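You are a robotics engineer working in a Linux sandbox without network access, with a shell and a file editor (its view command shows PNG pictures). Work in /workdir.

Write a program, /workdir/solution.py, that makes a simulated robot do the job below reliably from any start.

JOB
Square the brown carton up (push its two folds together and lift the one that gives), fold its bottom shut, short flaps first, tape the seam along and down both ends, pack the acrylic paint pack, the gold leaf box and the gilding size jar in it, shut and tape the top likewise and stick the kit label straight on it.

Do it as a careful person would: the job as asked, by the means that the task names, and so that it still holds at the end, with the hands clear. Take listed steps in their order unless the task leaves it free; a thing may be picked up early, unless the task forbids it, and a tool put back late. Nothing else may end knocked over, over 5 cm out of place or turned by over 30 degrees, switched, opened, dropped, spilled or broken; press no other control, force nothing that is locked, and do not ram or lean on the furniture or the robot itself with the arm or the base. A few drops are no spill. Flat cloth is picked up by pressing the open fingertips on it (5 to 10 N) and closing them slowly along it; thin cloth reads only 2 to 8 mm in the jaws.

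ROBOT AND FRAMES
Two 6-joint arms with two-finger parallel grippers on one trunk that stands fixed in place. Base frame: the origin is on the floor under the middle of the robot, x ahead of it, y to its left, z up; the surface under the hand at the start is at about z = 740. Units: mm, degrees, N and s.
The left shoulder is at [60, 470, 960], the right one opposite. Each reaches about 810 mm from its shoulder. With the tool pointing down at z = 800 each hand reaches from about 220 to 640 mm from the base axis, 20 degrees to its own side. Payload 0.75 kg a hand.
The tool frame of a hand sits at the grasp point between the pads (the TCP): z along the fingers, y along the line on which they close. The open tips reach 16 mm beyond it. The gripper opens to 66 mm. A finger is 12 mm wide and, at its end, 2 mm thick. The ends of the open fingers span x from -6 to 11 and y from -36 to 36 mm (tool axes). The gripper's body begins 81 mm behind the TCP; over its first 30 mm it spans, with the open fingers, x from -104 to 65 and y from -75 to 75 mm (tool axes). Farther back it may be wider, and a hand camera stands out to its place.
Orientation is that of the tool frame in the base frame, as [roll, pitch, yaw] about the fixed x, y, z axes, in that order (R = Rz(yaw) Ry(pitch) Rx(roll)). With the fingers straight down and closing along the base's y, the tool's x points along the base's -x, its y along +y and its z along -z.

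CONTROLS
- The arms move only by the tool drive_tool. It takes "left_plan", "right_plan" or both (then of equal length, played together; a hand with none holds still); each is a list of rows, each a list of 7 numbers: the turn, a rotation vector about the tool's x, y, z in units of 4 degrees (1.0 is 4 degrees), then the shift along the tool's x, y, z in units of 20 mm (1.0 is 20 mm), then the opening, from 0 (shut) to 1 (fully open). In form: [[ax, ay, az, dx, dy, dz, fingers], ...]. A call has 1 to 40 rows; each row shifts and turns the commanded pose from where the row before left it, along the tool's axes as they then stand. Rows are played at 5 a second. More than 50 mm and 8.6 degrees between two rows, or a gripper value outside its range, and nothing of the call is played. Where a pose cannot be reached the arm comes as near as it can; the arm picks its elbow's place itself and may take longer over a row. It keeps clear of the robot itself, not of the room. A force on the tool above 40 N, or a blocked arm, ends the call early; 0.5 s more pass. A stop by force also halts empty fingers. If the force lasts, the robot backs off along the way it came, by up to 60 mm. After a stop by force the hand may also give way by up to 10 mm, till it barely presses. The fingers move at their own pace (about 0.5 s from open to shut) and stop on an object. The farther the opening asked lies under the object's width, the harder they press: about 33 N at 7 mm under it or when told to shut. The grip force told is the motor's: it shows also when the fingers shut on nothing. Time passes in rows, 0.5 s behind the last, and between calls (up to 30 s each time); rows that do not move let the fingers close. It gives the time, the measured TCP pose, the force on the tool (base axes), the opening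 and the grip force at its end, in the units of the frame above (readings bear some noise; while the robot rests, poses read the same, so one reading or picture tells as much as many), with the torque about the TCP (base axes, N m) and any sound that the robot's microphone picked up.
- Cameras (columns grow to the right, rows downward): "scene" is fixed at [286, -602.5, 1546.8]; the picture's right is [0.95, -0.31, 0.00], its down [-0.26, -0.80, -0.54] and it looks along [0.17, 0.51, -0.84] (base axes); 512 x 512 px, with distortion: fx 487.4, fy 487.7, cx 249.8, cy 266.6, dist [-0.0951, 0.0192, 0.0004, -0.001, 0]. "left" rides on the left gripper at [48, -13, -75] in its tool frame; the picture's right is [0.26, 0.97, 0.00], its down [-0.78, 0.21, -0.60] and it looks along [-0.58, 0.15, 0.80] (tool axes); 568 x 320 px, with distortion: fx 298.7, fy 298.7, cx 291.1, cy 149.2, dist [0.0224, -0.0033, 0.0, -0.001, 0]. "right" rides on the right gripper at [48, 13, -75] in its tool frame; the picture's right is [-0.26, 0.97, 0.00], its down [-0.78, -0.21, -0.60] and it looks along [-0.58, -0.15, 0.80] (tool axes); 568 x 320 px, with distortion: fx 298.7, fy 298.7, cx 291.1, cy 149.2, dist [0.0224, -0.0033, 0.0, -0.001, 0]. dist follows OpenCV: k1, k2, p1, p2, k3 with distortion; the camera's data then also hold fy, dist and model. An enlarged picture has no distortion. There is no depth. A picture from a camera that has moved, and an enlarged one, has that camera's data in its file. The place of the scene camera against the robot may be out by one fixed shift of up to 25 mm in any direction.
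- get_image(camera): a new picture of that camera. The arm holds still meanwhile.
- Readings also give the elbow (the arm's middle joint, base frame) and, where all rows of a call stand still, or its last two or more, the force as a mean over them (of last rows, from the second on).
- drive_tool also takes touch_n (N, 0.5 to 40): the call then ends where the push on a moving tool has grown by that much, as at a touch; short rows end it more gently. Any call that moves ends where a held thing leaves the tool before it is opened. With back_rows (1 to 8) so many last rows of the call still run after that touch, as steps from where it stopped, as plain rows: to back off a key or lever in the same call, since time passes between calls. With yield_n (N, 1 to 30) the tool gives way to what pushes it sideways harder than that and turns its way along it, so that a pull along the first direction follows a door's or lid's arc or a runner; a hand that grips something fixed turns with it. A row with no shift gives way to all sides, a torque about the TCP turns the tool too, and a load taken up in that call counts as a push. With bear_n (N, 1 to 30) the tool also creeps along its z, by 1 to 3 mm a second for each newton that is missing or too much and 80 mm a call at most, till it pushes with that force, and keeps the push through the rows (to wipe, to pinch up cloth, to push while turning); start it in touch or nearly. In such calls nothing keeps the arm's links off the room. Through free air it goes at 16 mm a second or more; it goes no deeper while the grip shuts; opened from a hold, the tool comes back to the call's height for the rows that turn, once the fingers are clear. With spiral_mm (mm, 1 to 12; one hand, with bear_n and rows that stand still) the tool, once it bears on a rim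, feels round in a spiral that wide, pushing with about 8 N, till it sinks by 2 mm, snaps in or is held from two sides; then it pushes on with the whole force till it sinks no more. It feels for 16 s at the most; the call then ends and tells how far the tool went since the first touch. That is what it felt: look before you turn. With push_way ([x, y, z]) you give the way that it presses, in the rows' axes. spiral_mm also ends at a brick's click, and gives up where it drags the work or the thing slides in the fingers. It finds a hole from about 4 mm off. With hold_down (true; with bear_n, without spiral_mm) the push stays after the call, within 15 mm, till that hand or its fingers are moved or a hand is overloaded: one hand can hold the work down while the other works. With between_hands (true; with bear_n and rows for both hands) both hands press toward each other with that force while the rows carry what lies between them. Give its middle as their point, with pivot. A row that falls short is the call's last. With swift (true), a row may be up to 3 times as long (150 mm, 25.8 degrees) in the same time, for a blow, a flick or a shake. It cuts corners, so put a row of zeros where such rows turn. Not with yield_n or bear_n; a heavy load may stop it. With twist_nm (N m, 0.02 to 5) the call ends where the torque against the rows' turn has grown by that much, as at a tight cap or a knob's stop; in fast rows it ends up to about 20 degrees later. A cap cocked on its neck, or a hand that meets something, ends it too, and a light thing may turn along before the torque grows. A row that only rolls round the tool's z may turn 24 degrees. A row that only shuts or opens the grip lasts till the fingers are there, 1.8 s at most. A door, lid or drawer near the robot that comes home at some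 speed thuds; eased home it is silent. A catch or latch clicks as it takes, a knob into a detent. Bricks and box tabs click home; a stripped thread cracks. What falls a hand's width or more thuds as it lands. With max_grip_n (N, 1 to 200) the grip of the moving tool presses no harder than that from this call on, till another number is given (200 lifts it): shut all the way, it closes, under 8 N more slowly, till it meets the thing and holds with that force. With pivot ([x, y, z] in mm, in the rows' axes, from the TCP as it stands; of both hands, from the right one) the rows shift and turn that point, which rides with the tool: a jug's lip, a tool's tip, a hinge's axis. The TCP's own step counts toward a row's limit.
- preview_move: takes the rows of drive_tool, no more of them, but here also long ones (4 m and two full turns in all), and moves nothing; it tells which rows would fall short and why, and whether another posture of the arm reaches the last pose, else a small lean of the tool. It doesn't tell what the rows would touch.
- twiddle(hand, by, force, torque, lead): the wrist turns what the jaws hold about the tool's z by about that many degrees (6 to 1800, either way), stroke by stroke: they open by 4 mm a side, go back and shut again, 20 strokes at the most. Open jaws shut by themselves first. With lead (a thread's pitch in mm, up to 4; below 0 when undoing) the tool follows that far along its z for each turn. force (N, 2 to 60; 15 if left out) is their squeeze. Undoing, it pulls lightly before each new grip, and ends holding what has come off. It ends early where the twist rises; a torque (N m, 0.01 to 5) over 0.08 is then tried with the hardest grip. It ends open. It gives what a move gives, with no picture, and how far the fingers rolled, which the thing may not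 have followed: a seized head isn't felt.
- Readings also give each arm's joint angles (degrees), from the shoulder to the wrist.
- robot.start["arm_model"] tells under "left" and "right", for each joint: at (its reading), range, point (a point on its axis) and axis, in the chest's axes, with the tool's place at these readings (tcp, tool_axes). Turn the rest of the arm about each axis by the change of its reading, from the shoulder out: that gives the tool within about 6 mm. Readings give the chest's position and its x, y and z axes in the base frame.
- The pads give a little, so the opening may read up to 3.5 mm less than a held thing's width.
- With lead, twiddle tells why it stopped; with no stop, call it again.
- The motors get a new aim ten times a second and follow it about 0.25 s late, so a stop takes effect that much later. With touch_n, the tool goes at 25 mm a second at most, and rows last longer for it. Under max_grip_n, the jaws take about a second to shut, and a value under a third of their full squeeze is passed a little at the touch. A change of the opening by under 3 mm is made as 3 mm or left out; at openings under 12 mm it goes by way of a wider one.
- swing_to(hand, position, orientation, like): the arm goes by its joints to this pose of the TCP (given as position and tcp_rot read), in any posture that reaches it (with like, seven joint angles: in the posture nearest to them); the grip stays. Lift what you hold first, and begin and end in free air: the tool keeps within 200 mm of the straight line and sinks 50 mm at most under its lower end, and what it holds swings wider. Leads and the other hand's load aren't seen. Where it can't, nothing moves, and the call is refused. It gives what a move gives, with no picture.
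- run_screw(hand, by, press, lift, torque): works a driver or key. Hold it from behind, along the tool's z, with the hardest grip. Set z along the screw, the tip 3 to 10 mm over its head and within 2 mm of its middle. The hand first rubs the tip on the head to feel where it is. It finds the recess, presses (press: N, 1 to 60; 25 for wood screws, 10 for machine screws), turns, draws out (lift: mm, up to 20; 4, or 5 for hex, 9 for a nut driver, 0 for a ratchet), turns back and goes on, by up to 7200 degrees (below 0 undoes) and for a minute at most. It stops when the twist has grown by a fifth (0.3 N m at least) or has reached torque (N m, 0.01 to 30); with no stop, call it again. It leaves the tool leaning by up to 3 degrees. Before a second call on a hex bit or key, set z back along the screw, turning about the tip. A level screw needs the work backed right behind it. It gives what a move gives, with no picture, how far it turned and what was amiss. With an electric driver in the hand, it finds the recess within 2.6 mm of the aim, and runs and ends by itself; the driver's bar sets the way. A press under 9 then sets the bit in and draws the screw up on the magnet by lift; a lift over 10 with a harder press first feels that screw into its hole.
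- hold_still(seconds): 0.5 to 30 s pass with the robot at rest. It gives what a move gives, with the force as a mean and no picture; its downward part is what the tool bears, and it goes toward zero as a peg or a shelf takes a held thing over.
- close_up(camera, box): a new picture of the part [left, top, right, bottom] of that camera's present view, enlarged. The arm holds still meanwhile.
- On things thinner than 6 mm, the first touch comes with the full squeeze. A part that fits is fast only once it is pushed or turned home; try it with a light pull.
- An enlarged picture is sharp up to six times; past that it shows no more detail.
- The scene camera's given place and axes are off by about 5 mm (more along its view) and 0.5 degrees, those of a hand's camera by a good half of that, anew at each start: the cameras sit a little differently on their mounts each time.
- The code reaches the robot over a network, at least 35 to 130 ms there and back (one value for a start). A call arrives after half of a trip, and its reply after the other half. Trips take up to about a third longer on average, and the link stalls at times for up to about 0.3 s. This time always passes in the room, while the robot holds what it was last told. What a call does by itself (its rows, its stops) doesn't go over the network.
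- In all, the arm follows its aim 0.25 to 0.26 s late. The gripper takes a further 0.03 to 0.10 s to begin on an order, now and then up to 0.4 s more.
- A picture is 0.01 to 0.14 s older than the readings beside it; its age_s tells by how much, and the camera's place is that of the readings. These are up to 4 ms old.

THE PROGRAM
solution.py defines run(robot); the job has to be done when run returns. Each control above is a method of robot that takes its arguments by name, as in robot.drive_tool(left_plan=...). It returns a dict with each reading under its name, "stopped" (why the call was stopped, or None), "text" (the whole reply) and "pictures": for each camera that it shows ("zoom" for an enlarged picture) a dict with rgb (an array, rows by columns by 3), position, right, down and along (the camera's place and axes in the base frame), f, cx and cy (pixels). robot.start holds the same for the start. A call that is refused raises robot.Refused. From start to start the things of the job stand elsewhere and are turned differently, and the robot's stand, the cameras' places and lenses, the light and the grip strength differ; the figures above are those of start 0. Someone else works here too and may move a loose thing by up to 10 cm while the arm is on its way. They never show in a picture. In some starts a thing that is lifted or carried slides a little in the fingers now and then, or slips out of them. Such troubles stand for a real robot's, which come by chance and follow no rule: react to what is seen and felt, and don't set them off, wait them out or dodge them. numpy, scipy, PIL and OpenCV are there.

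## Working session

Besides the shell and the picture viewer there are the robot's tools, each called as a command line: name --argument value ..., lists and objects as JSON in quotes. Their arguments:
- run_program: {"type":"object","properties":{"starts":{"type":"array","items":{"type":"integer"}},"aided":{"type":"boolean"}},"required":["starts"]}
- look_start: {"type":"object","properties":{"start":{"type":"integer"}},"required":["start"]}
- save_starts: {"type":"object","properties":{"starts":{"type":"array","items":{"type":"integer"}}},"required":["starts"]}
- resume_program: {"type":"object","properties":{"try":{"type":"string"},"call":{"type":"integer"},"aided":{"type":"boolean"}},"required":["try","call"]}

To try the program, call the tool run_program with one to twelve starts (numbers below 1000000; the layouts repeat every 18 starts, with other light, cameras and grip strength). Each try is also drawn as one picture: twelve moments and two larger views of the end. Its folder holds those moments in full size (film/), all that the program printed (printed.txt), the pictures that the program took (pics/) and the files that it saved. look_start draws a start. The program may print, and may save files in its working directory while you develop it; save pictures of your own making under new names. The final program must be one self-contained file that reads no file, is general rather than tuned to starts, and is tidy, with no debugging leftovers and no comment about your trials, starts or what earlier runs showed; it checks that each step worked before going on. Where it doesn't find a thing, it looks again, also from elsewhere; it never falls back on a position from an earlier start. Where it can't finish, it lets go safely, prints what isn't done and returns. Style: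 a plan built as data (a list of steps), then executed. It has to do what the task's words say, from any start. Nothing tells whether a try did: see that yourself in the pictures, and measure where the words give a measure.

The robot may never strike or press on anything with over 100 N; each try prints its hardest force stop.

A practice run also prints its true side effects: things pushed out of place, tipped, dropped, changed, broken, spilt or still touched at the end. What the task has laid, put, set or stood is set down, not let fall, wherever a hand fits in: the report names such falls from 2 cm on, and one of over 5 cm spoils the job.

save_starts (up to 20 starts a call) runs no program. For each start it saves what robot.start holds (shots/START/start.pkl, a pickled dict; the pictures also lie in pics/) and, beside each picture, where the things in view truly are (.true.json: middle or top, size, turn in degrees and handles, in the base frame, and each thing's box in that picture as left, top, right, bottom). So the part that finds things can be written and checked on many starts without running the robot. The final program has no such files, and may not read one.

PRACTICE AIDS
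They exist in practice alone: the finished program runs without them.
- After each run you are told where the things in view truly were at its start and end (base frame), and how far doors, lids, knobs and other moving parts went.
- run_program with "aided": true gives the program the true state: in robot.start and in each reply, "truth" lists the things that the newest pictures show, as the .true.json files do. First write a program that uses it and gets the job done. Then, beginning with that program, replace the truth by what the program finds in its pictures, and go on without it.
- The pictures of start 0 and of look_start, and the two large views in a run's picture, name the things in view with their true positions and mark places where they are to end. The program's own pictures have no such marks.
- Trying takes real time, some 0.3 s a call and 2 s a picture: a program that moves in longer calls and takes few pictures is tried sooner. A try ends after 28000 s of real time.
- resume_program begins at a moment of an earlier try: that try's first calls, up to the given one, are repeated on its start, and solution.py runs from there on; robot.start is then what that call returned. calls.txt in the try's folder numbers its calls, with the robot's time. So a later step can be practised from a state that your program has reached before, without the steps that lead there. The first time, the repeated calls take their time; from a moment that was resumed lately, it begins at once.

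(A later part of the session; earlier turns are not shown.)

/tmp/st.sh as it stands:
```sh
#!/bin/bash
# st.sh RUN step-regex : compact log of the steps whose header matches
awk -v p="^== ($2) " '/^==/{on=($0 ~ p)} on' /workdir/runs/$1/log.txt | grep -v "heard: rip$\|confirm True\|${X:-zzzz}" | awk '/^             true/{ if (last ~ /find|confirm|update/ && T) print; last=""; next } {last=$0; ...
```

```bash
cd /workdir; cat src/s4_2eyes.py
```

```text
# ---------------------------------------------------------------------------- looking

TABLE_LOW, TABLE_HIGH = vec(220, -720), vec(900, 480)       # where things may lie
LOOKOUTS = (((400, 80), (420, 280), (460, -470), (600, -200)),
            ((540, 180), (320, 200), (350, -600), (400, -250)),
            ((420, -60), (540, 380), (560, -580), (620, -20)))
LOOKS = np.array([aim(toward, dip, roll) for toward in range(0, 360, 30)
                  for dip in (42, 56, 70, 84) for roll in range(0, 360, 45)])
RESTS = [vec(inward, lean, elbow, 0, 75, 0) for inward in (10, -25, -60, -85)
         for lean, elbow in ((-35, 125), (-15, 95), (-50, 150))]
JOINT_ERROR, HAND_CAMERA_ERROR, SCENE_CAMERA_ERROR = (
    vec(1, 1, 1, 2.5, 2.5, 2.5), vec(2, 2, 3, .3, .3, .3), vec(14, 14, 14, .5, .5, .5))
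SLIGHT = 400.0      # area by which a shape may disagree with the pictures
SLIPPAGE = vec(8, 2, 8, 4, 10, 4)       # how far a thing may shift and turn about the pads' middle


def extent(thing):
    """The middle of the thing, and how far it reaches from there."""
    corners = np.vstack([box.dots(1e3) for box in thing.boxes()])
    middle = (corners.min(0) + corners.max(0)) / 2
    return middle, np.linalg.norm(corners - middle, axis=1).max()


def offset_between(first, second):
    """How far apart two estimates of a thing are, at the most."""
    corners = np.vstack([box.dots(1e3) for box in first.boxes()])
    return np.linalg.norm(place(second.pose @ invert(first.pose), corners) - corners, axis=1).max()


class Sighting(NamedTuple):
    thing: object
    fit: Fit

    def tell(self, thing):
        """If the sighting is sure, let the thing be as it was seen."""
        if self.fit.sure:
            vars(thing).update(vars(self.thing))
        return self.fit.sure


def best_sighting(sightings):
    return max(sightings, key=lambda sighting: sighting.fit.score, default=None)


class Eyes:
    """Finds the things with the cameras, moving the arms to see or to let see."""

    def __init__(self, rig, scene):
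        self.rig, self.scene = rig, scene
        shots = rig.robot.start["pictures"]
        self.fixed = Camera("scene", None, shots["scene"])
        self.hands = {arm: Camera(arm.name, arm, shots[arm.name]) for arm in rig.arms}
        self.wide = Picture(self.fixed, shots["scene"], self.body())

    def body(self):
        return np.vstack([arm.body(Load()) for arm in self.rig.arms])

    def snap(self, camera):
        shot = self.rig.call("get_image", camera=camera.name)["pictures"][camera.name]
        return Picture(camera, shot, self.body())

    def zoom(self, point, radius):
        """The fixed camera's picture of what lies round the point."""
        local = place(invert(self.wide.pose), point)
        limit = len(self.wide.shown)
        half = np.clip(self.wide.lens[0, 0] * radius / local[2], limit / 10, limit / 2)
        spot = self.wide.pixels(local).clip(half, limit - half)
        reply = self.rig.call("close_up", camera="scene", box=np.r_[spot - half, spot + half].round().tolist())
        return Picture(self.fixed, reply["pictures"]["zoom"], self.body())

    def glance(self, point, radius):
        """Pictures from those cameras that see the point as the arms stand."""
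        def sees(arm):
            local = place(invert(arm.pose @ self.hands[arm].mount), point)
            return local[2] < 550 and np.hypot(*local[:2]) < .7 * local[2] + radius

        return [self.zoom(point, radius + 100)] + [
            self.snap(camera) for arm, camera in self.hands.items() if sees(arm)]

    def viewpoints(self, arm, point, distances):
        """Joint angles, clear of everything, with which the hand's camera looks at the point."""
        poses = np.vstack([shift(*point) @ LOOKS @ back(distance) for distance in distances])
        joints = arm.solve(poses @ invert(self.hands[arm].mount))[0]
        joints = joints[((joints > JOINT_LOW + 10) & (joints < JOINT_HIGH - 10)).all(1)
                        & (joints[:, 2] > 30) & (np.abs(joints[:, 3]) < 100) & (joints[:, 4] > 20)]
        return self.clear(arm, joints)

    def clear(self, arm, joints):
        balls = arm.balls(joints, 1.0)
        return joints[(self.scene.room().gaps(balls, strict=True) > 35)
                      & (ball_gaps(balls, self.rig.other(arm).body()) > 50)]

    def take_place(self, arm, choices, point, radius):
        """Go to the nearest of the joint angles that leave the fixed camera its view."""
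        eye = origin(self.wide.pose)
        rays = point + radius * np.vstack([NOWHERE, np.eye(3), -np.eye(3)[:2]]) - eye
        balls = arm.balls(choices, 1.0)
        aside = np.linalg.norm(np.cross(balls[..., None, :3] - eye, unit(rays)), axis=-1)
        blocked = (aside < balls[..., 3:] + 10).any(1).mean(1)
        costs = sweep(choices - arm.joints) + 1200 * blocked
        for joints in choices[np.argsort(costs)[:4]]:
            with suppress(NoWay):
                return self.rig.travel(arm, joints, self.scene.room(), 1.0)
        raise NoWay(f"the {arm.name} arm cannot get to a place to look from")

    def rest(self, arm, point, radius=150):
        self.take_place(arm, self.clear(arm, np.array(RESTS)), point, radius)

    def face(self, arm, point, radius):
        """A picture of what lies round the point from that hand; none if it cannot get there."""
        choices = self.viewpoints(arm, point, np.maximum(vec(1.7, 2.2, 2.7) * radius, 250))
        if not len(choices):
            self.rest(arm, point, radius)
            return []
        self.take_place(arm, choices, point, radius)
        return [self.snap(self.hands[arm])]

    def inspect(self, arm, point, outward):
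        """Close pictures of the point from several places, all as nearly `outward` of it as can be."""
        choices = self.viewpoints(arm, point, (220, 270, 330))
        eyes = origin(arm.hand(choices) @ self.hands[arm].mount)
        ranked = choices[np.argsort(-unit(eyes - point) @ outward)]
        for group in np.array_split(ranked[:30], 3):
            with suppress(NoWay):
                self.take_place(arm, group, point, 0)
                yield self.snap(self.hands[arm])

    def watchers(self, y):
        """The free arms that can look at that part of the table."""
        return [arm for arm in self.rig.arms if arm.is_free and arm.side * y > -300]

    def views(self, point, radius):
        pictures = [picture for arm in self.watchers(point[1]) for picture in self.face(arm, point, radius)]
        return pictures + [self.zoom(point, radius + 100)]

    def surroundings(self, thing):
        return [self.scene.table] + ROBOT_BOXES + self.scene.boxes(thing)

    def refine(self, thing, pictures):
        result = fit(pictures, lambda values: thing.varied(values).boxes(), thing.spread,
                     (16, 9, 5, 3), self.surroundings(thing))
        return Sighting(thing.varied(result.values), result)

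    def locate(self, thing, pictures, low=TABLE_LOW, high=TABLE_HIGH):
        """Matches for the thing between two corners on the table."""
        others = self.scene.boxes(thing)
        motions = search(pictures, thing.boxes(), self.surroundings(thing), low, high,
                         thing.turns, thing.grain)
        sightings = [self.refine(thing.at(motion @ thing.pose), pictures) for motion in motions]
        return [sighting for sighting in sightings
                if gaps(as_balls(origin(sighting.thing.boxes()[0].pose)[None]), others) > 14]

    def near_by(self, thing, pictures):
        """The best match for the thing in the shape it is believed to have."""
        spot, best = origin(thing.boxes()[0].pose)[:2], self.refine(thing, pictures)
        if best.fit.share < .8:
            best = best_sighting([best] + self.locate(thing, pictures, spot - 150, spot + 150))
        return best if best.fit.share > .88 else self.refine(best.thing, pictures)

    def reshape(self, best, pictures):
        """Try other shapes for as long as they account for more of what the pictures show."""
        middle, radius = extent(best.thing)
        seen = Silhouette(pictures, middle, radius + 90, *self.surroundings(best.thing))

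        def misfit(thing):
            return seen.misfit(thing.boxes())

        while best.thing.rivals() and misfit(best.thing) > SLIGHT:
            rival = max((self.refine(shape, pictures) for shape in sorted(best.thing.rivals(), key=misfit)[:10]),
                        key=lambda sighting: sighting.fit.share - misfit(sighting.thing) / 5e3)
            if misfit(rival.thing) > .8 * misfit(best.thing) - SLIGHT / 2:
                break
            best = rival
        return best

    def sight(self, postures, pictures):
        """The best match for a thing in the first of the postures or, while that is poor, in the others."""
        sightings = []
        for guess in postures:
            sighting = self.near_by(guess, pictures)
            if not sightings or sighting.fit.share > SURE:
                sightings.append(self.reshape(sighting, pictures))
            if best_sighting(sightings).fit.share > PLAIN:
                break
        return best_sighting(sightings)

    def find(self, thing):
        """Bring what is believed about the thing up to date."""
        middle, radius = extent(thing)
        pictures = self.glance(middle, radius)
        sighting = self.sight([thing], pictures)
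        if not sighting.fit.plain:
            guess = sighting.thing if sighting.fit.sure else thing
            sighting = self.sight(guess.postures(), self.views(*extent(guess)))
        if not sighting.tell(thing):
            self.discover([thing])

    def update(self, thing):
        """Correct what is believed about the thing by what shows as the arms stand."""
        self.near_by(thing, self.glance(*extent(thing))).tell(thing)

    def in_hand(self, thing, arm, grip):
        """The thing's pose as the cameras show it in the hand, which took it with the pose `grip`."""
        def held(values):
            return thing.at(arm.pose @ back(PADS) @ nudge(values) @ invert(grip @ back(PADS)))

        result = fit(self.glance(*extent(held(np.zeros(6)))), lambda values: held(values).boxes(),
                     SLIPPAGE, (25, 16, 9, 5, 3, 3), BACKDROP)
        return Sighting(held(result.values), result)

    def confirm(self, thing, tolerance, leniency):
        """Whether the thing is where it is believed to be, by what shows as the arms stand."""
        sighting = self.refine(thing, self.glance(*extent(thing)))
        near = offset_between(thing, sighting.thing) < tolerance + leniency + sighting.fit.doubt
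        sighting.tell(thing)
        hidden = sighting.fit.shown < min(12, 4 + 3 * sighting.fit.matched + leniency)
        return hidden or (near and sighting.fit.share > SURE - .09 * leniency)

    def discover(self, things, pictures=()):
        """Search the whole table for the things, from ever more places."""
        missing, pictures = list(things), list(pictures)
        for spots in LOOKOUTS:
            for x, y in spots:
                arm = self.rig.left if y > -100 else self.rig.right
                if arm.is_free:
                    pictures += self.face(arm, vec(x, y, TABLE), 160)
            pictures.append(self.snap(self.fixed))
            for thing in list(missing):
                best = best_sighting(sighting for posture in thing.postures()
                                     for sighting in self.locate(posture, pictures))
                if best and (self.sight([best.thing], pictures).tell(thing)
                             or self.sight([best.thing], self.views(*extent(best.thing))).tell(thing)):
                    missing = [other for other in missing if other is not thing]
            if not missing:
                return pictures
        raise Trouble("cannot find the " + " and the ".join(thing.name for thing in missing))

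    def table_edges(self, pictures):
        """How near and how far to the left the table shows."""
        xs, ys = np.arange(150, 900, 5.0), np.arange(-900, 650, 5.0)
        grid = np.stack(np.meshgrid(xs, ys, [TABLE], indexing="ij"), -1)[:, :, 0]
        shows = np.any([picture.shares("table", grid) > .6 for picture in pictures], 0)
        return xs[shows.sum(1) > 40].min(), ys[shows.sum(0) > 20].max()

    def calibration_views(self, arm, point, count=10):
        """Pictures of what lies at the point from postures that differ much."""
        self.rest(self.rig.other(arm), point)
        choices, chosen = self.viewpoints(arm, point, (300, 350, 400, 470)), [arm.joints]
        for _ in range(min(count, len(choices))):
            apart = np.linalg.norm((choices[:, None] - chosen) * vec(2, 2, 1.5, 1, 1, .6), axis=-1)
            chosen.append(choices[apart.min(1).argmax()])
        chosen, pictures = chosen[1:], []
        while chosen:
            joints = chosen.pop(np.argmin(sweep(np.array(chosen) - arm.joints)))
            with suppress(NoWay):
                self.rig.travel(arm, joints, self.scene.room(), 1.0)
                pictures.append(self.snap(self.hands[arm]))
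        return pictures

    def calibrate(self, carton, pictures):
        """Find the errors of joints and cameras with which all pictures show one flat carton."""
        def sketch(values):
            rows = values[12:].reshape(5, 6).copy()
            self.fixed.error = rows[0]
            for i, (arm, camera) in enumerate(self.hands.items()):
                arm.offsets, camera.error = rows[1 + i], rows[3 + i]
            return carton.varied(values[:12]).boxes()

        spread = np.r_[2 * carton.spread, SCENE_CAMERA_ERROR, JOINT_ERROR, JOINT_ERROR,
                       HAND_CAMERA_ERROR, HAND_CAMERA_ERROR]
        result = fit(pictures, sketch, spread, (55, 40, 25, 14, 8, 5, 3, 3), self.surroundings(carton))
        sketch(result.values)
        for arm in self.rig.arms:
            arm.start_afresh()
        return carton.varied(result.values[:12])

    def spot_flat_carton(self):
        """Roughly where the flat carton lies; the cameras need not agree yet."""
        guess = Carton.lying(shift(z=TABLE), FLAT)
        for x, y in ((430, -130), (450, -280), (450, 20)):
            pictures = self.views(vec(x, y, TABLE), 190)
            best = best_sighting(s for picture in pictures for s in self.locate(guess, [picture]))
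            if best and best.fit.sure:
                return best.thing
        raise Trouble("cannot find the flat carton")

    def survey(self):
        """Calibrate arms and cameras on the flat carton, then find everything else."""
        scene, arms = self.scene, self.rig.arms
        for arm in arms:
            self.rig.swing(arm, arm.joints)
        carton = self.spot_flat_carton()
        middle = origin(carton.pose)
        pictures = [picture for arm in arms for picture in self.calibration_views(arm, middle)]
        self.rest(self.rig.right, middle)
        pictures.append(self.zoom(middle, 230))
        carton = self.calibrate(carton, pictures)
        scene.near_edge, _ = self.table_edges(pictures)
        scene.carton = self.calibrate(carton, pictures)
        require(self.refine(scene.carton, pictures).fit.share > .8, "the pictures of the flat carton do not agree")
        paint, box, jar = scene.items
        things = [scene.feeder, scene.gun, scene.leaflet, paint, jar, box]
        scene.near_edge, scene.left_edge = self.table_edges(pictures + self.discover(things, pictures[::3]))
        scene.unseen = []
```

```bash
cd /workdir; cat src/s4_1pic.py
```

```text
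# ---------------------------------------------------------------------------- pictures

# Ranges of warmth (red over blue), greenness and lightness: logarithms, less the table's.
COLOURS = {"table": ((-1, .2), (-.11, .11), (-1.1, .35)),
           "card": ((.66, 4), (-.15, .7), (-1.7, 2)),
           "green": ((-1, .8), (.11, 2), (-3, 2)),
           "glossy": ((-1, 4), (-2, 2), (-5, 4)),
           "pale": ((-1, .72), (-.12, .12), (-.6, 3)),
           "white": ((-1, .56), (-.12, .12), (-.1, 3)),
           "red": ((.4, 4), (-2, -.2), (-3, 2)),
           "orange": ((1.2, 4), (-.2, 2), (-3, 2))}
COLOUR_BLUR = np.float32((.12, .06, .2))
TONES = np.array([(1, 0, -1), (-.5, 1, -.5), (0, 1, 0)], np.float32)


def tones_of(rgb):
    """Warmth, greenness and lightness; a red that is cut off is estimated from green and blue."""
    logs = np.log(cv2.GaussianBlur(rgb.astype(np.float32), (0, 0), .8) + 6)
    red, green, blue = np.moveaxis(logs, -1, 0)
    red[:] = np.where(rgb[..., 0] < 250, red, np.maximum(red, green + .6 * (green - blue)))
    return logs @ TONES.T


class Camera:
    def __init__(self, name, arm, shot):
        self.name, self.arm = name, arm
        self.error = np.zeros(6)        # shift and turn from where it is said to be
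        self.mount = np.eye(4) if arm is None else invert(arm.hand(arm.read)) @ said_pose(shot)
        tones = tones_of(shot["rgb"]).reshape(-1, 3)
        lit = tones[tones[:, 2] > np.percentile(tones[:, 2], 30)]
        self.table_tone = np.median(lit[lit[:, 0] < np.percentile(lit[:, 0], 3) + .15], 0)


def said_pose(shot):
    pose = shift(*shot["position"])
    axes = np.transpose([shot["right"], shot["down"], shot["along"]])
    pose[:3, :3] = Rotation.from_matrix(axes).as_matrix()
    return pose


class Picture:
    """A picture without distortion, in which the robot's own body counts as hidden."""

    def __init__(self, camera, shot, body):
        self.camera, self.said = camera, said_pose(shot)
        self.read = camera.arm.read.copy() if camera.arm else None
        self.lens = np.array([(shot["f"], 0, shot["cx"]),
                              (0, shot.get("fy", shot["f"]), shot["cy"]), (0, 0, 1)])
        straighten = partial(cv2.undistort, cameraMatrix=self.lens,
                             distCoeffs=vec(*shot.get("dist", [0] * 5)))
        self.tones = tones_of(straighten(shot["rgb"])) - camera.table_tone
        self.masks = {}
        shown = np.ones(self.tones.shape[:2], np.uint8)
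        for x, y, z, radius in place_balls(invert(self.pose), body):
            if z > radius + 15:
                size = shot["f"] * (radius + 4 + z / 60) * math.hypot(x, y, z) / z ** 2
                cv2.circle(shown, self.pixels(vec(x, y, z)).round().astype(int), int(size), 0, -1)
        unlike_robot = ("table", "card", "green") + ("white",) * bool(camera.arm)
        coloured, gaudy = (sum(self.mask(colour) / 255 for colour in colours)
                           for colours in (unlike_robot, ("red", "orange")))
        shown |= (coloured > .5) & (self.tones[..., 2] > -.8) | (gaudy > .9)
        shown = cv2.morphologyEx(shown, cv2.MORPH_CLOSE, np.ones((5, 5), np.uint8))
        shown &= straighten(np.full_like(shown, 255)) // 255
        self.shown = 255 * cv2.erode(shown, np.ones((5, 5), np.uint8), borderValue=0)

    @property
    def pose(self):
        arm = self.camera.arm
        said = arm.hand(self.read + arm.offsets) @ self.camera.mount if arm else self.said
        return said @ nudge(self.camera.error)

    def pixels(self, points):
        """Where points, given in the camera's frame, show."""
        return (points / np.maximum(points[..., 2:], 1)) @ self.lens[:2].T

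    def mask(self, colour):
        """For each pixel, from 0 to 255, how surely it has that colour."""
        if colour not in self.masks:
            low, high = np.float32(COLOURS[colour]).T
            within = np.minimum(self.tones - low, high - self.tones) / COLOUR_BLUR
            most = 255 if colour == "table" else 255 - self.mask("table")
            self.masks[colour] = np.rint(np.clip(.5 + within.min(-1), 0, 1) * most).astype(np.uint8)
        return self.masks[colour]

    def sample(self, layer, points):
        """Values of a layer at rows of points, given in the camera's frame; a mask's are from 0 to 1."""
        values = cv2.remap(layer, self.pixels(points).astype(np.float32), None, cv2.INTER_LINEAR)
        return values / np.float32(255) if layer.dtype == np.uint8 else values

    def values(self, layer, points):
        """A layer's value at each of the points; NaN where it is hidden."""
        rows = place(invert(self.pose), points.reshape(-1, 3)).reshape(len(points), -1, 3)
        shown = (self.sample(self.shown, rows) > .9) & (rows[..., 2] > 20)
        return np.where(shown, self.sample(layer, rows), np.nan).reshape(points.shape[:-1])

    def shares(self, colour, points):
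        return self.values(self.mask(colour), points)

    def warmth(self, points):
        return self.values(self.tones[..., 0].copy(), points)

    def find_edges(self, colour, points, normals, reach):
        """Along each normal: how far away the colour ends, if it ends there, and if that shows."""
        def line(offsets):
            return points[:, None] + offsets[..., None] * normals[:, None]

        steps, window = np.linspace(-reach, reach, 41), np.linspace(-4, 4, 17)
        pixel = points[:, 2:] / self.lens[0, 0]
        shown = self.sample(self.shown, line(steps))
        sure = self.sample(self.mask(colour), line(steps))
        offsets = steps[np.cumsum((sure - .5) * shown, 1).argmax(1)]
        for _ in range(2):
            near = line(offsets[:, None] + pixel * window)
            tones = self.sample(self.tones, near) * (1, 1.5, .3)
            outer = tones[:, -3:].mean(1)
            step = tones[:, :3].mean(1) - outer
            mix = np.einsum("nij,nj->ni", tones - outer[:, None], step / (step ** 2).sum(1)[:, None].clip(1e-3))
            offsets = offsets + (mix.clip(0, 1).mean(1) - .5) * 8.5 * pixel[:, 0]
        sure = self.sample(self.mask(colour), near)
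        found = (sure[:, :4].mean(1) - sure[:, -4:].mean(1) > .4) & (self.sample(self.shown, near).min(1) > .9)
        return offsets, found, shown[:, 20] > .9


# ---------------------------------------------------------------------------- outlines

SURE, PLAIN = .62, .76      # share of an outline that must match, and that leaves no need to look on
ENDLESS_TABLE = box_between((-5e3, -5e3, TABLE - 20), (5e3, 5e3, TABLE), "table")
# The surround for a thing whose colours stand out against any background.
BACKDROP = [Box(shift(*side * axis), np.full(3, 15e3), "table") for axis in np.eye(3) for side in (2e4, -2e4)]


def stretched(box):
    """The matrix that stretches the unit box to this one."""
    return box.pose * np.r_[box.half, 1]


@cache
def unit_prism(is_round):
    """Face normals, and first and last points of the edges, of the unit box or cylinder."""
    sides = 24 if is_round else 4
    angles = np.arange(sides) * 360 / sides
    ring = np.c_[cos(angles), sin(angles), np.zeros(sides)]
    corners = place(rot_z(180 / sides), ring) / cos(180 / sides)
    following = np.roll(corners, 1, 0)
    return (np.vstack([ring, Z, -Z]), np.vstack([corners + Z, corners - Z, corners - Z]),
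            np.vstack([following + Z, following - Z, corners + Z]))


def first_hits(boxes, eye, points):
    """For the rays from the eye through the points: the box met first (or -1), and how far on."""
    depths = []
    for box in boxes:
        faces, inward = unit_prism(box.is_round)[0], invert(stretched(box))
        start = place(inward, eye)
        rates = (place(inward, points) - start) @ faces.T + 1e-12
        crossings = (1 - faces @ start) / rates
        enter = np.where(rates < 0, crossings, -np.inf).max(1)
        leave = np.where(rates > 0, crossings, np.inf).min(1)
        depths.append(np.where((enter < leave) & (enter > 0), enter, np.inf))
    return np.where(np.isfinite(np.min(depths, 0)), np.argmin(depths, 0), -1), np.min(depths, 0)


class Outline(NamedTuple):
    """Spots at which a colour ends, each fixed on one of the boxes."""
    owners: np.ndarray
    spots: np.ndarray
    normals: np.ndarray
    colours: np.ndarray

    def on(self, boxes):
        frames = np.array([stretched(box) for box in boxes])[self.owners]
        return np.einsum("nij,nj->ni", frames[:, :3, :3], self.spots) + origin(frames)

    def only(self, keep):
        return Outline(*(column[keep] for column in self))


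def outline_of(boxes, eye, width, others, spacing=8):
    """The outline as seen from the eye, where the colour and its surround are `width` wide.

    Only the table among the other boxes counts as a surround, and no other colour may lie behind.
    """
    columns = []
    for index, box in enumerate(boxes):
        _, firsts, lasts = unit_prism(box.is_round)
        runs = (lasts - firsts) * box.half
        counts = np.round(np.linalg.norm(runs, axis=1) / spacing + .4 * box.is_round).astype(int)
        edges = np.repeat(np.arange(len(runs)), counts)
        shares = (np.arange(len(edges)) - (np.cumsum(counts) - counts)[edges] + .5) / counts[edges]
        spots = firsts[edges] + shares[:, None] * (lasts - firsts)[edges]
        points = place(stretched(box), spots)
        normals = unit(np.cross(runs[edges] @ box.pose[:3, :3].T, points - eye))
        normals *= np.sign(((points - origin(box.pose)) * normals).sum(1))[:, None]
        columns.append((np.full(len(edges), index), spots, normals, np.full(len(edges), box.colour)))
    outline = Outline(*map(np.concatenate, zip(*columns)))
    outline = outline.only(outline.colours != "")
    colours = np.array([box.colour for box in boxes + others] + [""])
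    for offset in (.3, -.5, width / 2, width, -width / 2):
        hits, depths = first_hits(boxes + others, eye, outline.on(boxes) + offset * outline.normals)
        own, same = (hits >= 0) & (hits < len(boxes)), colours[hits] == outline.colours
        surround = (colours[hits] == "table") | own & ~same & (depths > .97)
        outline = outline.only(own & same if offset < 0 else surround)
    behind, _ = first_hits(others, eye, outline.on(boxes) - width / 2 * outline.normals)
    return outline.only(np.isin(colours[len(boxes):][behind], ("", "table")))


class Fit(NamedTuple):
    values: np.ndarray
    matched: int        # spots of the outline that were found where they should be
    shown: int          # spots that were in view
    doubt: float        # of the first two values

    @property
    def share(self):
        return (self.matched + 2) / (self.shown + 4)

    @property
    def score(self):
        return 2 * self.matched - self.shown

    @property
    def sure(self):
        return self.share > SURE and self.doubt < 2.2

    @property
    def plain(self):
        return self.share > PLAIN and self.doubt < 1.3


def fit(pictures, sketch, spread, reaches, others):
    """Values for which the boxes of `sketch(values)` match their outlines in the pictures.

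    `spread` says how far each value may be expected to lie from zero.
    """
    free, values = np.flatnonzero(spread), np.zeros(len(spread))
    for reach in reaches:
        trials = []
        for change in [*np.eye(len(spread))[free] * .1, 0]:
            trials.append((sketch(values + change), [invert(picture.pose) for picture in pictures]))
        boxes = trials[-1][0]
        slopes, offsets, shown = [np.zeros((0, len(free)))], [[]], 0
        for i, picture in enumerate(pictures):
            outline = outline_of(boxes, origin(picture.pose), max(reach, 4), others)
            for colour in set(outline.colours):
                own = outline.only(outline.colours == colour)
                points = np.array([place(views[i], own.on(varied)) for varied, views in trials])
                normals = own.normals @ picture.pose[:3, :3]
                offset, found, visible = picture.find_edges(colour, points[-1], normals, reach)
                slopes.append(((points[:-1] - points[-1]) * normals).sum(-1).T[found] * 10)
                offsets.append(offset[found])
                shown += visible.sum()
        slopes, offsets = np.vstack(slopes), np.concatenate(offsets)
        step, misses = np.zeros(len(free)), offsets
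        for scale in np.geomspace(reach, max(reach / 4, 1), 8):
            weights = 1 / (1 + (misses / scale) ** 2) ** 2 / max(reach, 3) ** 2
            doubts = np.linalg.inv((slopes.T * weights) @ slopes + np.diag(spread[free] ** -2.0))
            step = doubts @ ((slopes.T * weights) @ offsets - values[free] / spread[free] ** 2)
            misses = offsets - slopes @ step
        values[free] += step
    return Fit(values, int((np.abs(misses) < 3).sum()), int(shown),
               math.sqrt(np.linalg.norm(doubts[:2, :2], 2)))


class Silhouette:
    """Where pictures show card or bare table round a point, in front of nothing but the table."""
    STEP = 6.0

    def __init__(self, pictures, point, radius, table, *others):
        xs, ys = (np.arange(8 - half, half - 8, self.STEP) for half in table.half[:2])
        self.grid = place(table.pose, np.stack(np.meshgrid(xs, ys, table.half[2]), -1)[:, :, 0])
        self.views = []
        for picture in pictures:
            eye = origin(picture.pose)
            card, bare = (picture.shares(colour, self.grid) > .8 for colour in ("card", "table"))
            near = np.linalg.norm(np.cross(unit(self.grid - eye), point - eye), axis=-1) < radius
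            counts = (card | bare) & near
            counts[counts] = first_hits([table, *others], eye, self.grid[counts])[0] == 0
            self.views.append((eye, counts, card[counts]))

    def misfit(self, boxes):
        """The area, in square mm, in which boxes of card disagree with it; slivers do not count."""
        area = 0
        for eye, counts, card in self.views:
            wrong = np.zeros(counts.shape, np.uint8)
            wrong[counts] = (first_hits(boxes, eye, self.grid[counts])[0] >= 0) != card
            area += cv2.erode(wrong, np.ones((3, 3), np.uint8)).sum() * self.STEP ** 2
        return area


def search(pictures, boxes, others, low, high, turns, grain, count=4):
    """The likeliest motions along the table that bring the boxes onto their outlines.

    The first box's middle is tried between `low` and `high`, turned by up to `turns` either way.
    """
    pivot = origin(boxes[0].pose)
    spots = np.stack(np.meshgrid(*(np.arange(a, b + 1, grain) for a, b in zip(low, high)), pivot[2:]), -1)
    spots = spots.reshape(-1, 3)
    spots = spots[gaps(as_balls(spots[:, None]), [box for box in others if box.colour != "table"]) > 12]
    patches = spots[:, None] + grain * np.array([NOWHERE, X, -X, Y, -Y])
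    shares = np.array([picture.shares(boxes[0].colour, patches) for picture in pictures])
    visible = np.isfinite(shares).any(-1)
    likely = ((shares > .5).sum(-1) > 1).sum(0) > visible.sum(0) * .5
    spots, visible = spots[likely], visible[:, likely]
    if not len(spots):
        return []
    radius = max(np.linalg.norm(box.dots(1e3)[:, :2] - pivot[:2], axis=1).max() for box in boxes)
    angles = np.linspace(-turns, turns, 1 + 2 * math.ceil(math.radians(turns) * radius / grain))
    cells, scores = np.unique(spots // 150, axis=0, return_inverse=True)[1], np.zeros((len(angles), len(spots)))
    for (i, angle), cell in itertools.product(enumerate(angles), set(cells)):
        group = spots[cells == cell]
        turned = [box.moved(shift(*group.mean(0)) @ rot_z(angle) @ shift(*-pivot)) for box in boxes]
        contrasts = [np.zeros((len(group), 0))]
        for picture in itertools.compress(pictures, visible[:, cells == cell].any(1)):
            outline = outline_of(turned, origin(picture.pose), 2 * grain, [ENDLESS_TABLE], 2 * grain)
            for colour in set(outline.colours):
                own = outline.only(outline.colours == colour)
                points = own.on(turned) + (group - group.mean(0))[:, None]
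                contrasts.append(picture.shares(colour, points - grain * own.normals)
                                 - picture.shares(colour, points + grain * own.normals))
        contrasts = np.hstack(contrasts)
        scores[i, cells == cell] = np.nansum(contrasts, 1) / (np.isfinite(contrasts).sum(1) + 15)
    motions = []
    while len(motions) < count and scores.max() > .15:
        i, j = np.unravel_index(scores.argmax(), scores.shape)
        motions.append(shift(*spots[j]) @ rot_z(angles[i]) @ shift(*-pivot))
        scores[np.ix_(np.abs(angles - angles[i]) < 25, np.linalg.norm(spots - spots[j], axis=1) < 3 * grain)] = 0
    return motions
```

```bash
cd /workdir; T=1 W=190 /tmp/st.sh 110_start135 '1' | head -12; echo; T=1 W=190 /tmp/st.sh 110_start146 '1' | head -24; echo; T=1 W=190 /tmp/st.sh 110_start131 '10' | head -40; ls runs/110_start135 | grep -v '^p[0-9]' | head -70
```

```text
== 1 lay the flat carton ready (call 65, t 193)
 78 lift l [352 -7 833] e[1.6 1.2 -5.3] r0.1 F[1 -1 -4] w48.8
 82 down l [318 346 760] e[-0.7 -0.8 0.7] r0.6 F[3 0 4] w48.8
 84 find raised [33/62 d2.7 n6 p3] gold leaf box [330 347] 0 err [-4.1 2] -0.2
!! Setback at 'lay the flat carton ready': cannot find the gold leaf box
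 true ly [473.6 -281.7 746.6] x [-8 -99.7 0.4] z [-99.7 8 -0] sh 2 fl [0 0]
 133 away r [279 65 965] e[14 1.6 11.2] r1.5 F[0 0 -4] w66.0
 134 away l [354 113 912] e[5.9 0.6 7.2] r1.4 F[-1 0 -5] w65.8
 134 find None [151/151 d0.6 n1 p2] ly [470.4 -289.4 746.1] x [-9.1 -99.6 0] z [-99.6 9.1 0] sh 2 fl [0 0]
 true ly [470 -289.6 746.6] x [-9.4 -99.6 0.4] z [-99.6 9.4 -0] sh 2 fl [0 0]
== 1 lay the flat carton ready (call 136, t 361)
 136 find None [72/75 d0.8 n1 p2] gilding size jar [448.4 -6.1] 0 err [0.1 -2.5] 0.0

== 1 lay the flat carton ready (call 67, t 226)
 68 confirm False [18/18 d1.5 n1 p2] gold leaf box [320.8 91.4] -0 err [0.5 -1.5] -0.1
 70 find None [117/124 d1.0 n1 p3] gold leaf box [321.5 93.6] -1 err [1.3 0.8] -0.5
 91 lift l [322 92 838] e[0.2 -1.6 0.2] r0.4 F[-1 0 -6] w48.6
 98 down l [295 473 759] e[0.4 1.2 0.4] r0.4 F[2 1 6] w48.6
 100 find raised [6/25 d3.5 n6 p2] gold leaf box [295 472] 0 err [3.8 -0.9] -0.9
!! Setback at 'lay the flat carton ready': cannot find the gold leaf box
 true ly [384.5 -161.4 746.4] x [28.6 -95.8 0] z [-95.8 -28.6 -0.1] sh 2 fl [0 0]
 143 away r [360 -495 953] e[4.9 -1.8 11.1] r2.0 F[0 0 -5] w66.1
 144 away l [632 219 1029] e[2.4 1.1 12] r1.7 F[-1 1 -5] w64.8
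 144 find None [190/190 d0.5 n1 p1] ly [389.3 -164 746.1] x [28.6 -95.8 0] z [-95.8 -28.6 0] sh 2 fl [0 0]
 true ly [389 -163.8 746.4] x [28.4 -95.9 0] z [-95.9 -28.4 -0.1] sh 2 fl [0 0]
== 1 lay the flat carton ready (call 145, t 394)
 145 find None [190/190 d0.5 n1 p1] ly [389.3 -164 746.1] x [28.6 -95.8 0] z [-95.8 -28.6 0] sh 2 fl [0 0]
 true ly [389 -163.8 746.4] x [28.4 -95.9 0] z [-95.9 -28.4 -0.1] sh 2 fl [0 0]
 160 take l [333 -51 757] e[-1 -1 2.7] r0.3 F[-3 7 12] w0.0 | r [403 -279 757] e[0 0.7 3.3] r0.3 F[-7 -3 16] w0.0
 161 move l [308 -61 754] e[-7 -0.6 -0.3] r1.2 F[-6 9 11] w0.0 | r [322 -304 759] e[7.2 -3.9 5.2] r1.2 F[6 1 -5] w0.0
 166 find None [157/161 d0.7 n1 p3] ly [352.1 -181.8 746.1] x [7.8 -99.7 -0] z [-99.7 -7.8 0] sh 2 fl [0 0]
 true ly [352 -181.4 746.5] x [7.4 -99.7 0.2] z [-99.7 -7.4 0] sh 2 fl [0 0]

== 10 stand it top up (call 360, t 832)
 365 confirm False [23/39 d1.9 n1 p2] gold leaf box [346.2 185.4] 26 err [-0.9 -0.9] 1.6
 368 find None [48/64 d1.3 n6 p2] gold leaf box [346.5 185.6] 24 err [-0.5 -0.6] 0.2
 387 lift l [346 185 840] e[-0.4 -0.2 1.7] r0.2 F[0 1 -5] w48.6
 392 down l [342 517 760] e[2.2 -0.1 0.9] r0.5 F[0 0 4] w48.6
 394 find raised [19/34 d4.9 n6 p2] gold leaf box [340 517] -0 err [-5.1 0.8] -0.2
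!! Setback at 'stand it top up': cannot find the gold leaf box
 true ly [379.7 -100.1 818.3] x [-0.3 -100 0.1] z [100 -0.3 -0.2] sh 88 fl [90 1]
 437 away r [340 -470 1014] e[-0.2 -1.1 2.6] r0.1 F[0 1 -5] w63.2
 438 away l [232 264 944] e[-0.3 -0.6 -1.3] r0.2 F[1 1 -4] w64.6
 438 find None [203/227 d0.6 n1 p3] ly [379.3 -97.5 818.5] x [-0.3 100 0] z [100 0.3 0] sh 88 fl [90 2]
 true ly [380.6 -97.7 818.4] x [0.1 -100 0.1] z [100 0.1 -0] sh 88 fl [90 1]
 444 find None [198/227 d0.7 n2 p3] ly [378.8 -97.7 818.5] x [-0.7 100 0] z [100 0.7 0] sh 88 fl [90 2]
 true ly [380.6 -97.7 818.4] x [0.1 -100 0.1] z [100 0.1 -0] sh 88 fl [90 1]
== 10 stand it top up (call 447, t 985)
 447 find None [187/229 d0.7 n2 p3] ly [378.3 -97.1 818.5] x [-1.7 100 0] z [100 1.7 0] sh 88 fl [90 3]
 true ly [380.6 -97.7 818.4] x [0.1 -100 0.1] z [100 0.1 -0] sh 88 fl [90 1]
 465 take l [349 13 843] e[0.3 -0.1 0.1] r0.3 F[-5 19 5] w47.6 | r [353 -209 842] e[0.6 -0.8 -0.6] r0.2 F[-5 -16 5] w46.9
 467 move l [359 92 824] e[0.4 0.7 4] r1.0 F[-6 16 10] w47.3 | r [354 -129 824] e[-4.9 1.9 3.7] r1.3 F[-8 -16 9] w47.6
 472 find None [181/203 d0.9 n1 p3] up [335.2 -18.6 792.2] az 88.8 tilt 0 sh 92 fl [1 1 -6 -1] [90 90 90 90]
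 true up [336.2 -18.3 792.3] az 88.8 tilt 0 sh 92 fl [1 0 1 -0] [90 90 90 90]
calls.txt
ck01.pkl
ck02.pkl
ck03.pkl
ck04.pkl
ck05.pkl
ck06.pkl
ck07.pkl
ck08.pkl
ck09.pkl
ck10.pkl
ck11.pkl
ck12.pkl
ck13.pkl
ck14.pkl
ck15.pkl
ck16.pkl
ck17.pkl
ck18.pkl
ck19.pkl
ck20.pkl
ck21.pkl
ck22.pkl
ck23.pkl
ck24.pkl
ck99.pkl
film
film.png
log.txt
look_0066_confirm.jpg
look_0073_confirm.jpg
look_0084_find.jpg
look_0134_find.jpg
look_0136_find.jpg
look_0142_confirm.jpg
look_0144_find.jpg
look_0147_confirm.jpg
look_0154_confirm.jpg
look_0167_find.jpg
look_0172_find.jpg
look_0175_confirm.jpg
look_0183_confirm.jpg
look_0191_find.jpg
look_0198_confirm.jpg
look_0206_confirm.jpg
look_0217_find.jpg
look_0224_confirm.jpg
look_0229_confirm.jpg
look_0240_find.jpg
look_0247_confirm.jpg
look_0255_confirm.jpg
look_0263_find.jpg
look_0270_confirm.jpg
look_0278_confirm.jpg
look_0284_find.jpg
look_0291_confirm.jpg
look_0299_confirm.jpg
look_0307_update.jpg
look_0316_update.jpg
look_0330_find.jpg
look_0334_confirm.jpg
look_0336_find.jpg
look_0342_confirm.jpg
look_0349_confirm.jpg
look_0364_update.jpg
look_0366_inhand.jpg
look_0379_update.jpg
look_0381_inhand.jpg
look_0396_find.jpg
look_0398_tape_shows.jpg
```

```bash
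cd /workdir; python dev/sheet.py a 1 1500 runs/110_start135/look_0084_find.jpg runs/110_start146/look_0100_find.jpg runs/110_start131/look_0394_find.jpg; python - <<'E'
from PIL import Image
im=Image.open('/workdir/v/a.jpg'); print(im.size)
E
grep -n "def set_aside" -A48 src/s5_steps.py
```

```text
(1500, 1412)
1023:def set_aside(job, items, moves):
1024-    """Move one of the items to a free spot."""
1025-    item = best_of(items, lambda each: aside_move(job, each, moves).spare)
1026-    pose = move_item(job, item, lambda: aside_move(job, item, moves), f"set the {item.name} aside")
1027-    item.pose = shift(*pose[:2, 3], TABLE) @ rot_z(heading(pose))
1028-    job.eyes.find(item)
1029-
1030-
1031-def slot_puts(job, carton, item, slots):
1032-    """Grasps, and tracks that set the item down in one of the slots, leaning away from the end wall."""
1033-    packed = job.scene.packed_boxes(carton)
1034-    above_floor = [panel for i, panel in enumerate(carton.boxes()) if i % 3 < 2]
1035-    room = Room(job.scene.boxes(carton, item) + above_floor + packed)
1036-    slots = [slot for slot in slots if gaps(as_balls(item.box(carton.pose @ slot).dots(20)), packed) > 0]
1037-    for lean, grasp, slot in itertools.product((9, 14), item_grasps(job.left, item, (0, 180)), slots):
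1038-        edge = math.copysign(item.size[1] / 2, slot[0, 3])
1039-        leaning = slot @ shift(y=edge) @ rot_x(-math.copysign(lean, edge)) @ shift(y=-edge)
1040-        yield grasp, put_track(grasp, carton.pose @ leaning, room, clear=140)
1041-
1042-
1043-def stowing_move(job, carton, item):
1044-    """The best way to take the item and set it into the carton."""
1045-    room = Room(job.scene.boxes(carton, item) + carton.boxes())
1046-
1047-    def option(grasp, put):
1048-        return Move((item_pick(item, grasp, room), put) if put.spare > 0 else (put,), grasp=grasp)
1049-
1050-    return best_of(itertools.starmap(option, slot_puts(job, carton, item, item.slots)))
1051-
1052-
1053-def packing_move(job, carton):
1054-    """All that it takes to spread the flaps and reach every slot, to rate the place."""
1055-    moves = [spread_move(job, carton, walls) for walls in ((NEAR, FAR), (LEFT, RIGHT))]
1056-    spread = carton.with_flaps(range(4), SPREAD_REST)
1057-    move = Move(sum((m.tracks for m in moves), ()), (carton.with_flaps(range(4), SPREAD),),
1058-                min(m.limit for m in moves), cramps=lambda item: stowing_move(job, spread, item).spare < 1)
1059-    for item in job.scene.loose_items():
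1060-        if move.spare > 0:
1061-            put = best_of((track for _, track in slot_puts(job, spread, item, item.slots[-1:])), patience=0)
1062-            move = move._replace(limit=min(move.limit, AMPLE if put.spare > 2 else put.spare - 1))
1063-    return move
1064-
1065-
1066-def pack_item(job, index):
1067-    item, carton = job.scene.items[index], job.scene.carton
1068-    if item.pose is None:
1069-        job.eyes.discover([item])
1070-        item.slot = None
1071-    job.eyes.rest(job.right, origin(carton.pose))
```

View /workdir/v/a.jpg

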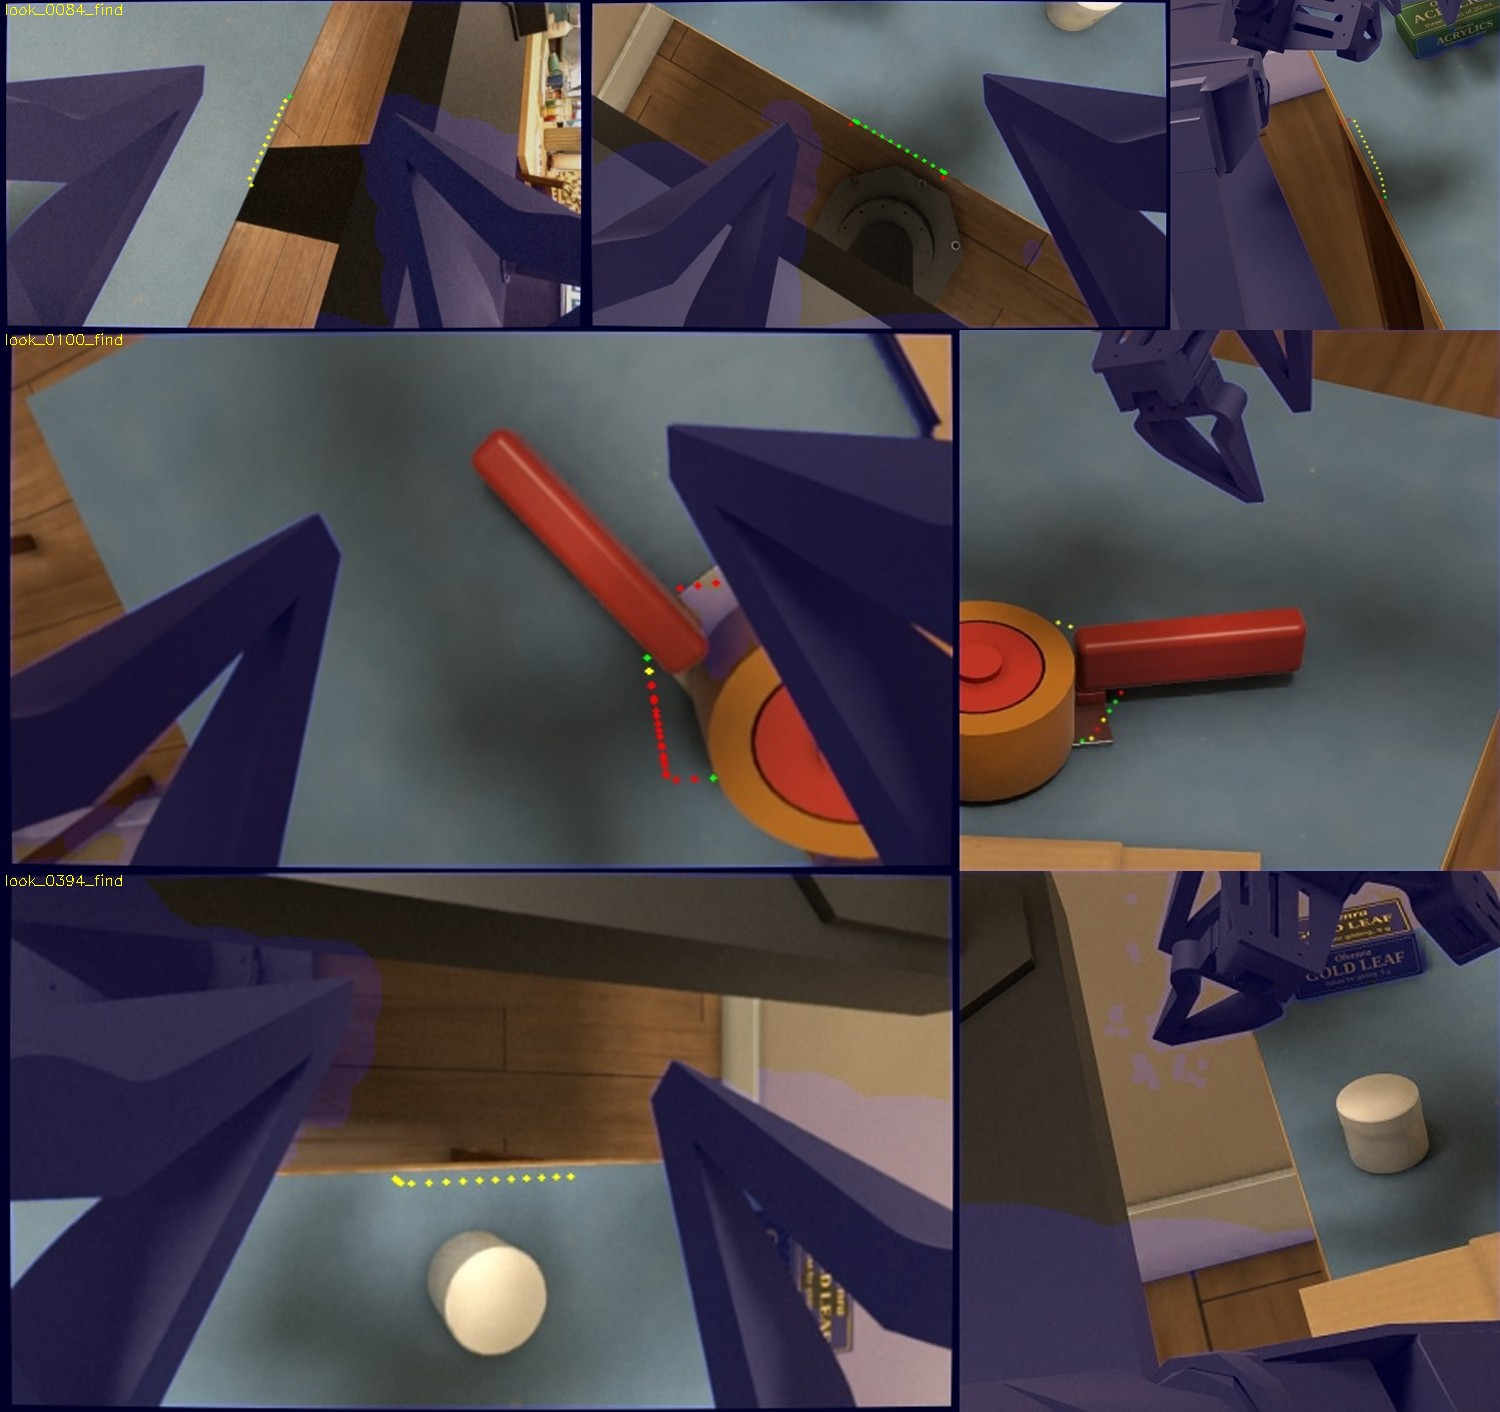

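```bash
cd /workdir; cat src/off.py; sed -n 80,140p runs/110_start135/calls.txt | cut -c1-150 | head -40; cat /tmp/pp.py
```

```text
"""offline vision helpers"""
import sys,glob,copy
for f in ['s1_geom.py','s2_arm.py','s3_world.py']+sorted(glob.glob('/workdir/src/s4_*.py'))+['dev_common.py']: exec(compile(open(f if f[0]=='/' else '/workdir/src/'+f).read(),f,'exec'))
class Fake:
    class Refused(Exception): pass
    def __init__(s,start): s.start=start
def load(run,calibrated=False):
    D=pickle.load(open(glob.glob(f'/workdir/runs/{run}*/rec.pkl')[0],'rb')); rig=Rig(Fake(D['start'])); E=Eyes(rig,Scene())
    cams={'scene':E.fixed,**{a.name:c for a,c in E.hands.items()}}; P=[]
    def setcal(v):
        rows=v[12:].reshape(5,6).copy(); E.fixed.error=rows[0]
        for i,(a,c) in enumerate(E.hands.items()): a.offsets,c.error=rows[1+i],rows[3+i]
    for r in D['rec']:
        if r['tag'] not in('start','first','cal'): setcal(D['values'])
        c=cams[r['cam']]
        if c.arm: c.arm.read=r['read']
        p=Picture(c,r['shot'],r['body']); p.tag=r['tag']; p.shot=r['shot']; P.append(p)
    if not calibrated: setcal(D['values']*0)
    E.setcal=setcal
    return E,P,D
def sheet(ims,cols,name='a'):
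    w=max(i.shape[1] for i in ims); rows=[]
    for i in range(0,len(ims),cols):
        r=ims[i:i+cols]; c=np.zeros((max(x.shape[0] for x in r),w*cols,3),np.uint8)
        for j,x in enumerate(r): c[:x.shape[0],j*w:j*w+x.shape[1]]=x
        rows.append(c)
    cv2.imwrite(f'/workdir/v/{name}.jpg',np.vstack(rows),[1,90])
def free_camera(p,boxes):
    """the picture's own camera correction against the boxes"""
    keep=p.camera.error.copy()
    def sk(v): p.camera.error=keep+v; return boxes
    r=fit([p],sk,vec(30,30,30,5,5,5),(25,14,8,5,3,3),ROBOT_BOXES); sk(r.values); pose=p.pose; p.camera.error=keep
    return pose,r
def dec(v):
    if isinstance(v,tuple) and v and isinstance(v[0],str) and v[0]=='@': return globals()[v[1]](**{k:dec(x) for k,x in v[2].items() if v[1]=='Box' or k in globals()[v[1]].__dataclass_fields__})
    if isinstance(v,list): return [dec(x) for x in v]
    return v
def replay(run,ck=1):
    """eyes with the checkpoint's state, and a loader for recorded pictures"""
    d=f'/workdir/runs/{run}'; rig=Rig(Fake(pickle.load(open(d+'/start.pkl','rb')))); E=Eyes(rig,Scene()); S=pickle.load(open(f'{d}/ck{ck:02d}.pkl','rb'))
    for a in rig.arms: a.offsets=S['arms'][a.name]['offsets']
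    for k,v in S['scene'].items(): setattr(E.scene,k,dec(v))
    cams={'scene':E.fixed,**{a.name:c for a,c in E.hands.items()}}
    for c,v in zip(cams.values(),S['cams']): c.error,c.mount,c.table_tone=v
    def pics(lo,hi):
        out=[]
        for f in sorted(glob.glob(d+'/p[0-9]*.pkl')):
            n=int(f[-8:-4])
            if lo<=n<=hi:
                r=pickle.load(open(f,'rb')); c=cams[r['cam']]
                if c.arm: c.arm.read=r['read']
                p=Picture(c,r['shot'],r['body']); p.shot=r['shot']; p.n=n; out.append(p)
        return out
    return E,pics,S
80 247.8 s drive_tool
81 248.6 s drive_tool
82 250.0 s drive_tool
83 251.2 s drive_tool
84 253.0 s drive_tool
85 253.1 s close_up
86 253.3 s get_image
87 256.9 s drive_tool
88 257.0 s get_image
89 257.2 s close_up
90 262.2 s drive_tool
91 262.3 s get_image
92 264.5 s drive_tool
93 264.6 s get_image
94 267.9 s drive_tool
95 268.0 s get_image
96 271.1 s drive_tool
97 271.2 s get_image
98 271.4 s get_image
99 277.9 s drive_tool
100 278.0 s get_image
101 286.1 s drive_tool
102 286.1 s get_image
103 286.3 s close_up
104 290.5 s drive_tool
105 290.6 s get_image
106 293.8 s drive_tool
107 293.9 s get_image
108 299.3 s drive_tool
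109 299.4 s get_image
110 302.0 s drive_tool
111 302.1 s get_image
112 302.2 s get_image
113 313.4 s drive_tool
114 313.5 s get_image
115 317.3 s drive_tool
116 317.4 s get_image
117 317.6 s close_up
118 321.0 s drive_tool
119 321.1 s get_image
import sys,pickle,cv2,glob,os
run,lo,hi=sys.argv[1],int(sys.argv[2]),int(sys.argv[3]); out=[]
os.makedirs('/tmp/pp',exist_ok=True)
for f in sorted(glob.glob(f'/workdir/runs/{run}/p0*.pkl')):
    n=int(f[-8:-4])
    if lo<=n<=hi:
        d=pickle.load(open(f,'rb')); g=f'/tmp/pp/{n}_{d["cam"]}.jpg'; cv2.imwrite(g,d['shot']['rgb'][...,::-1]); out.append(g)
print(' '.join(out))
```

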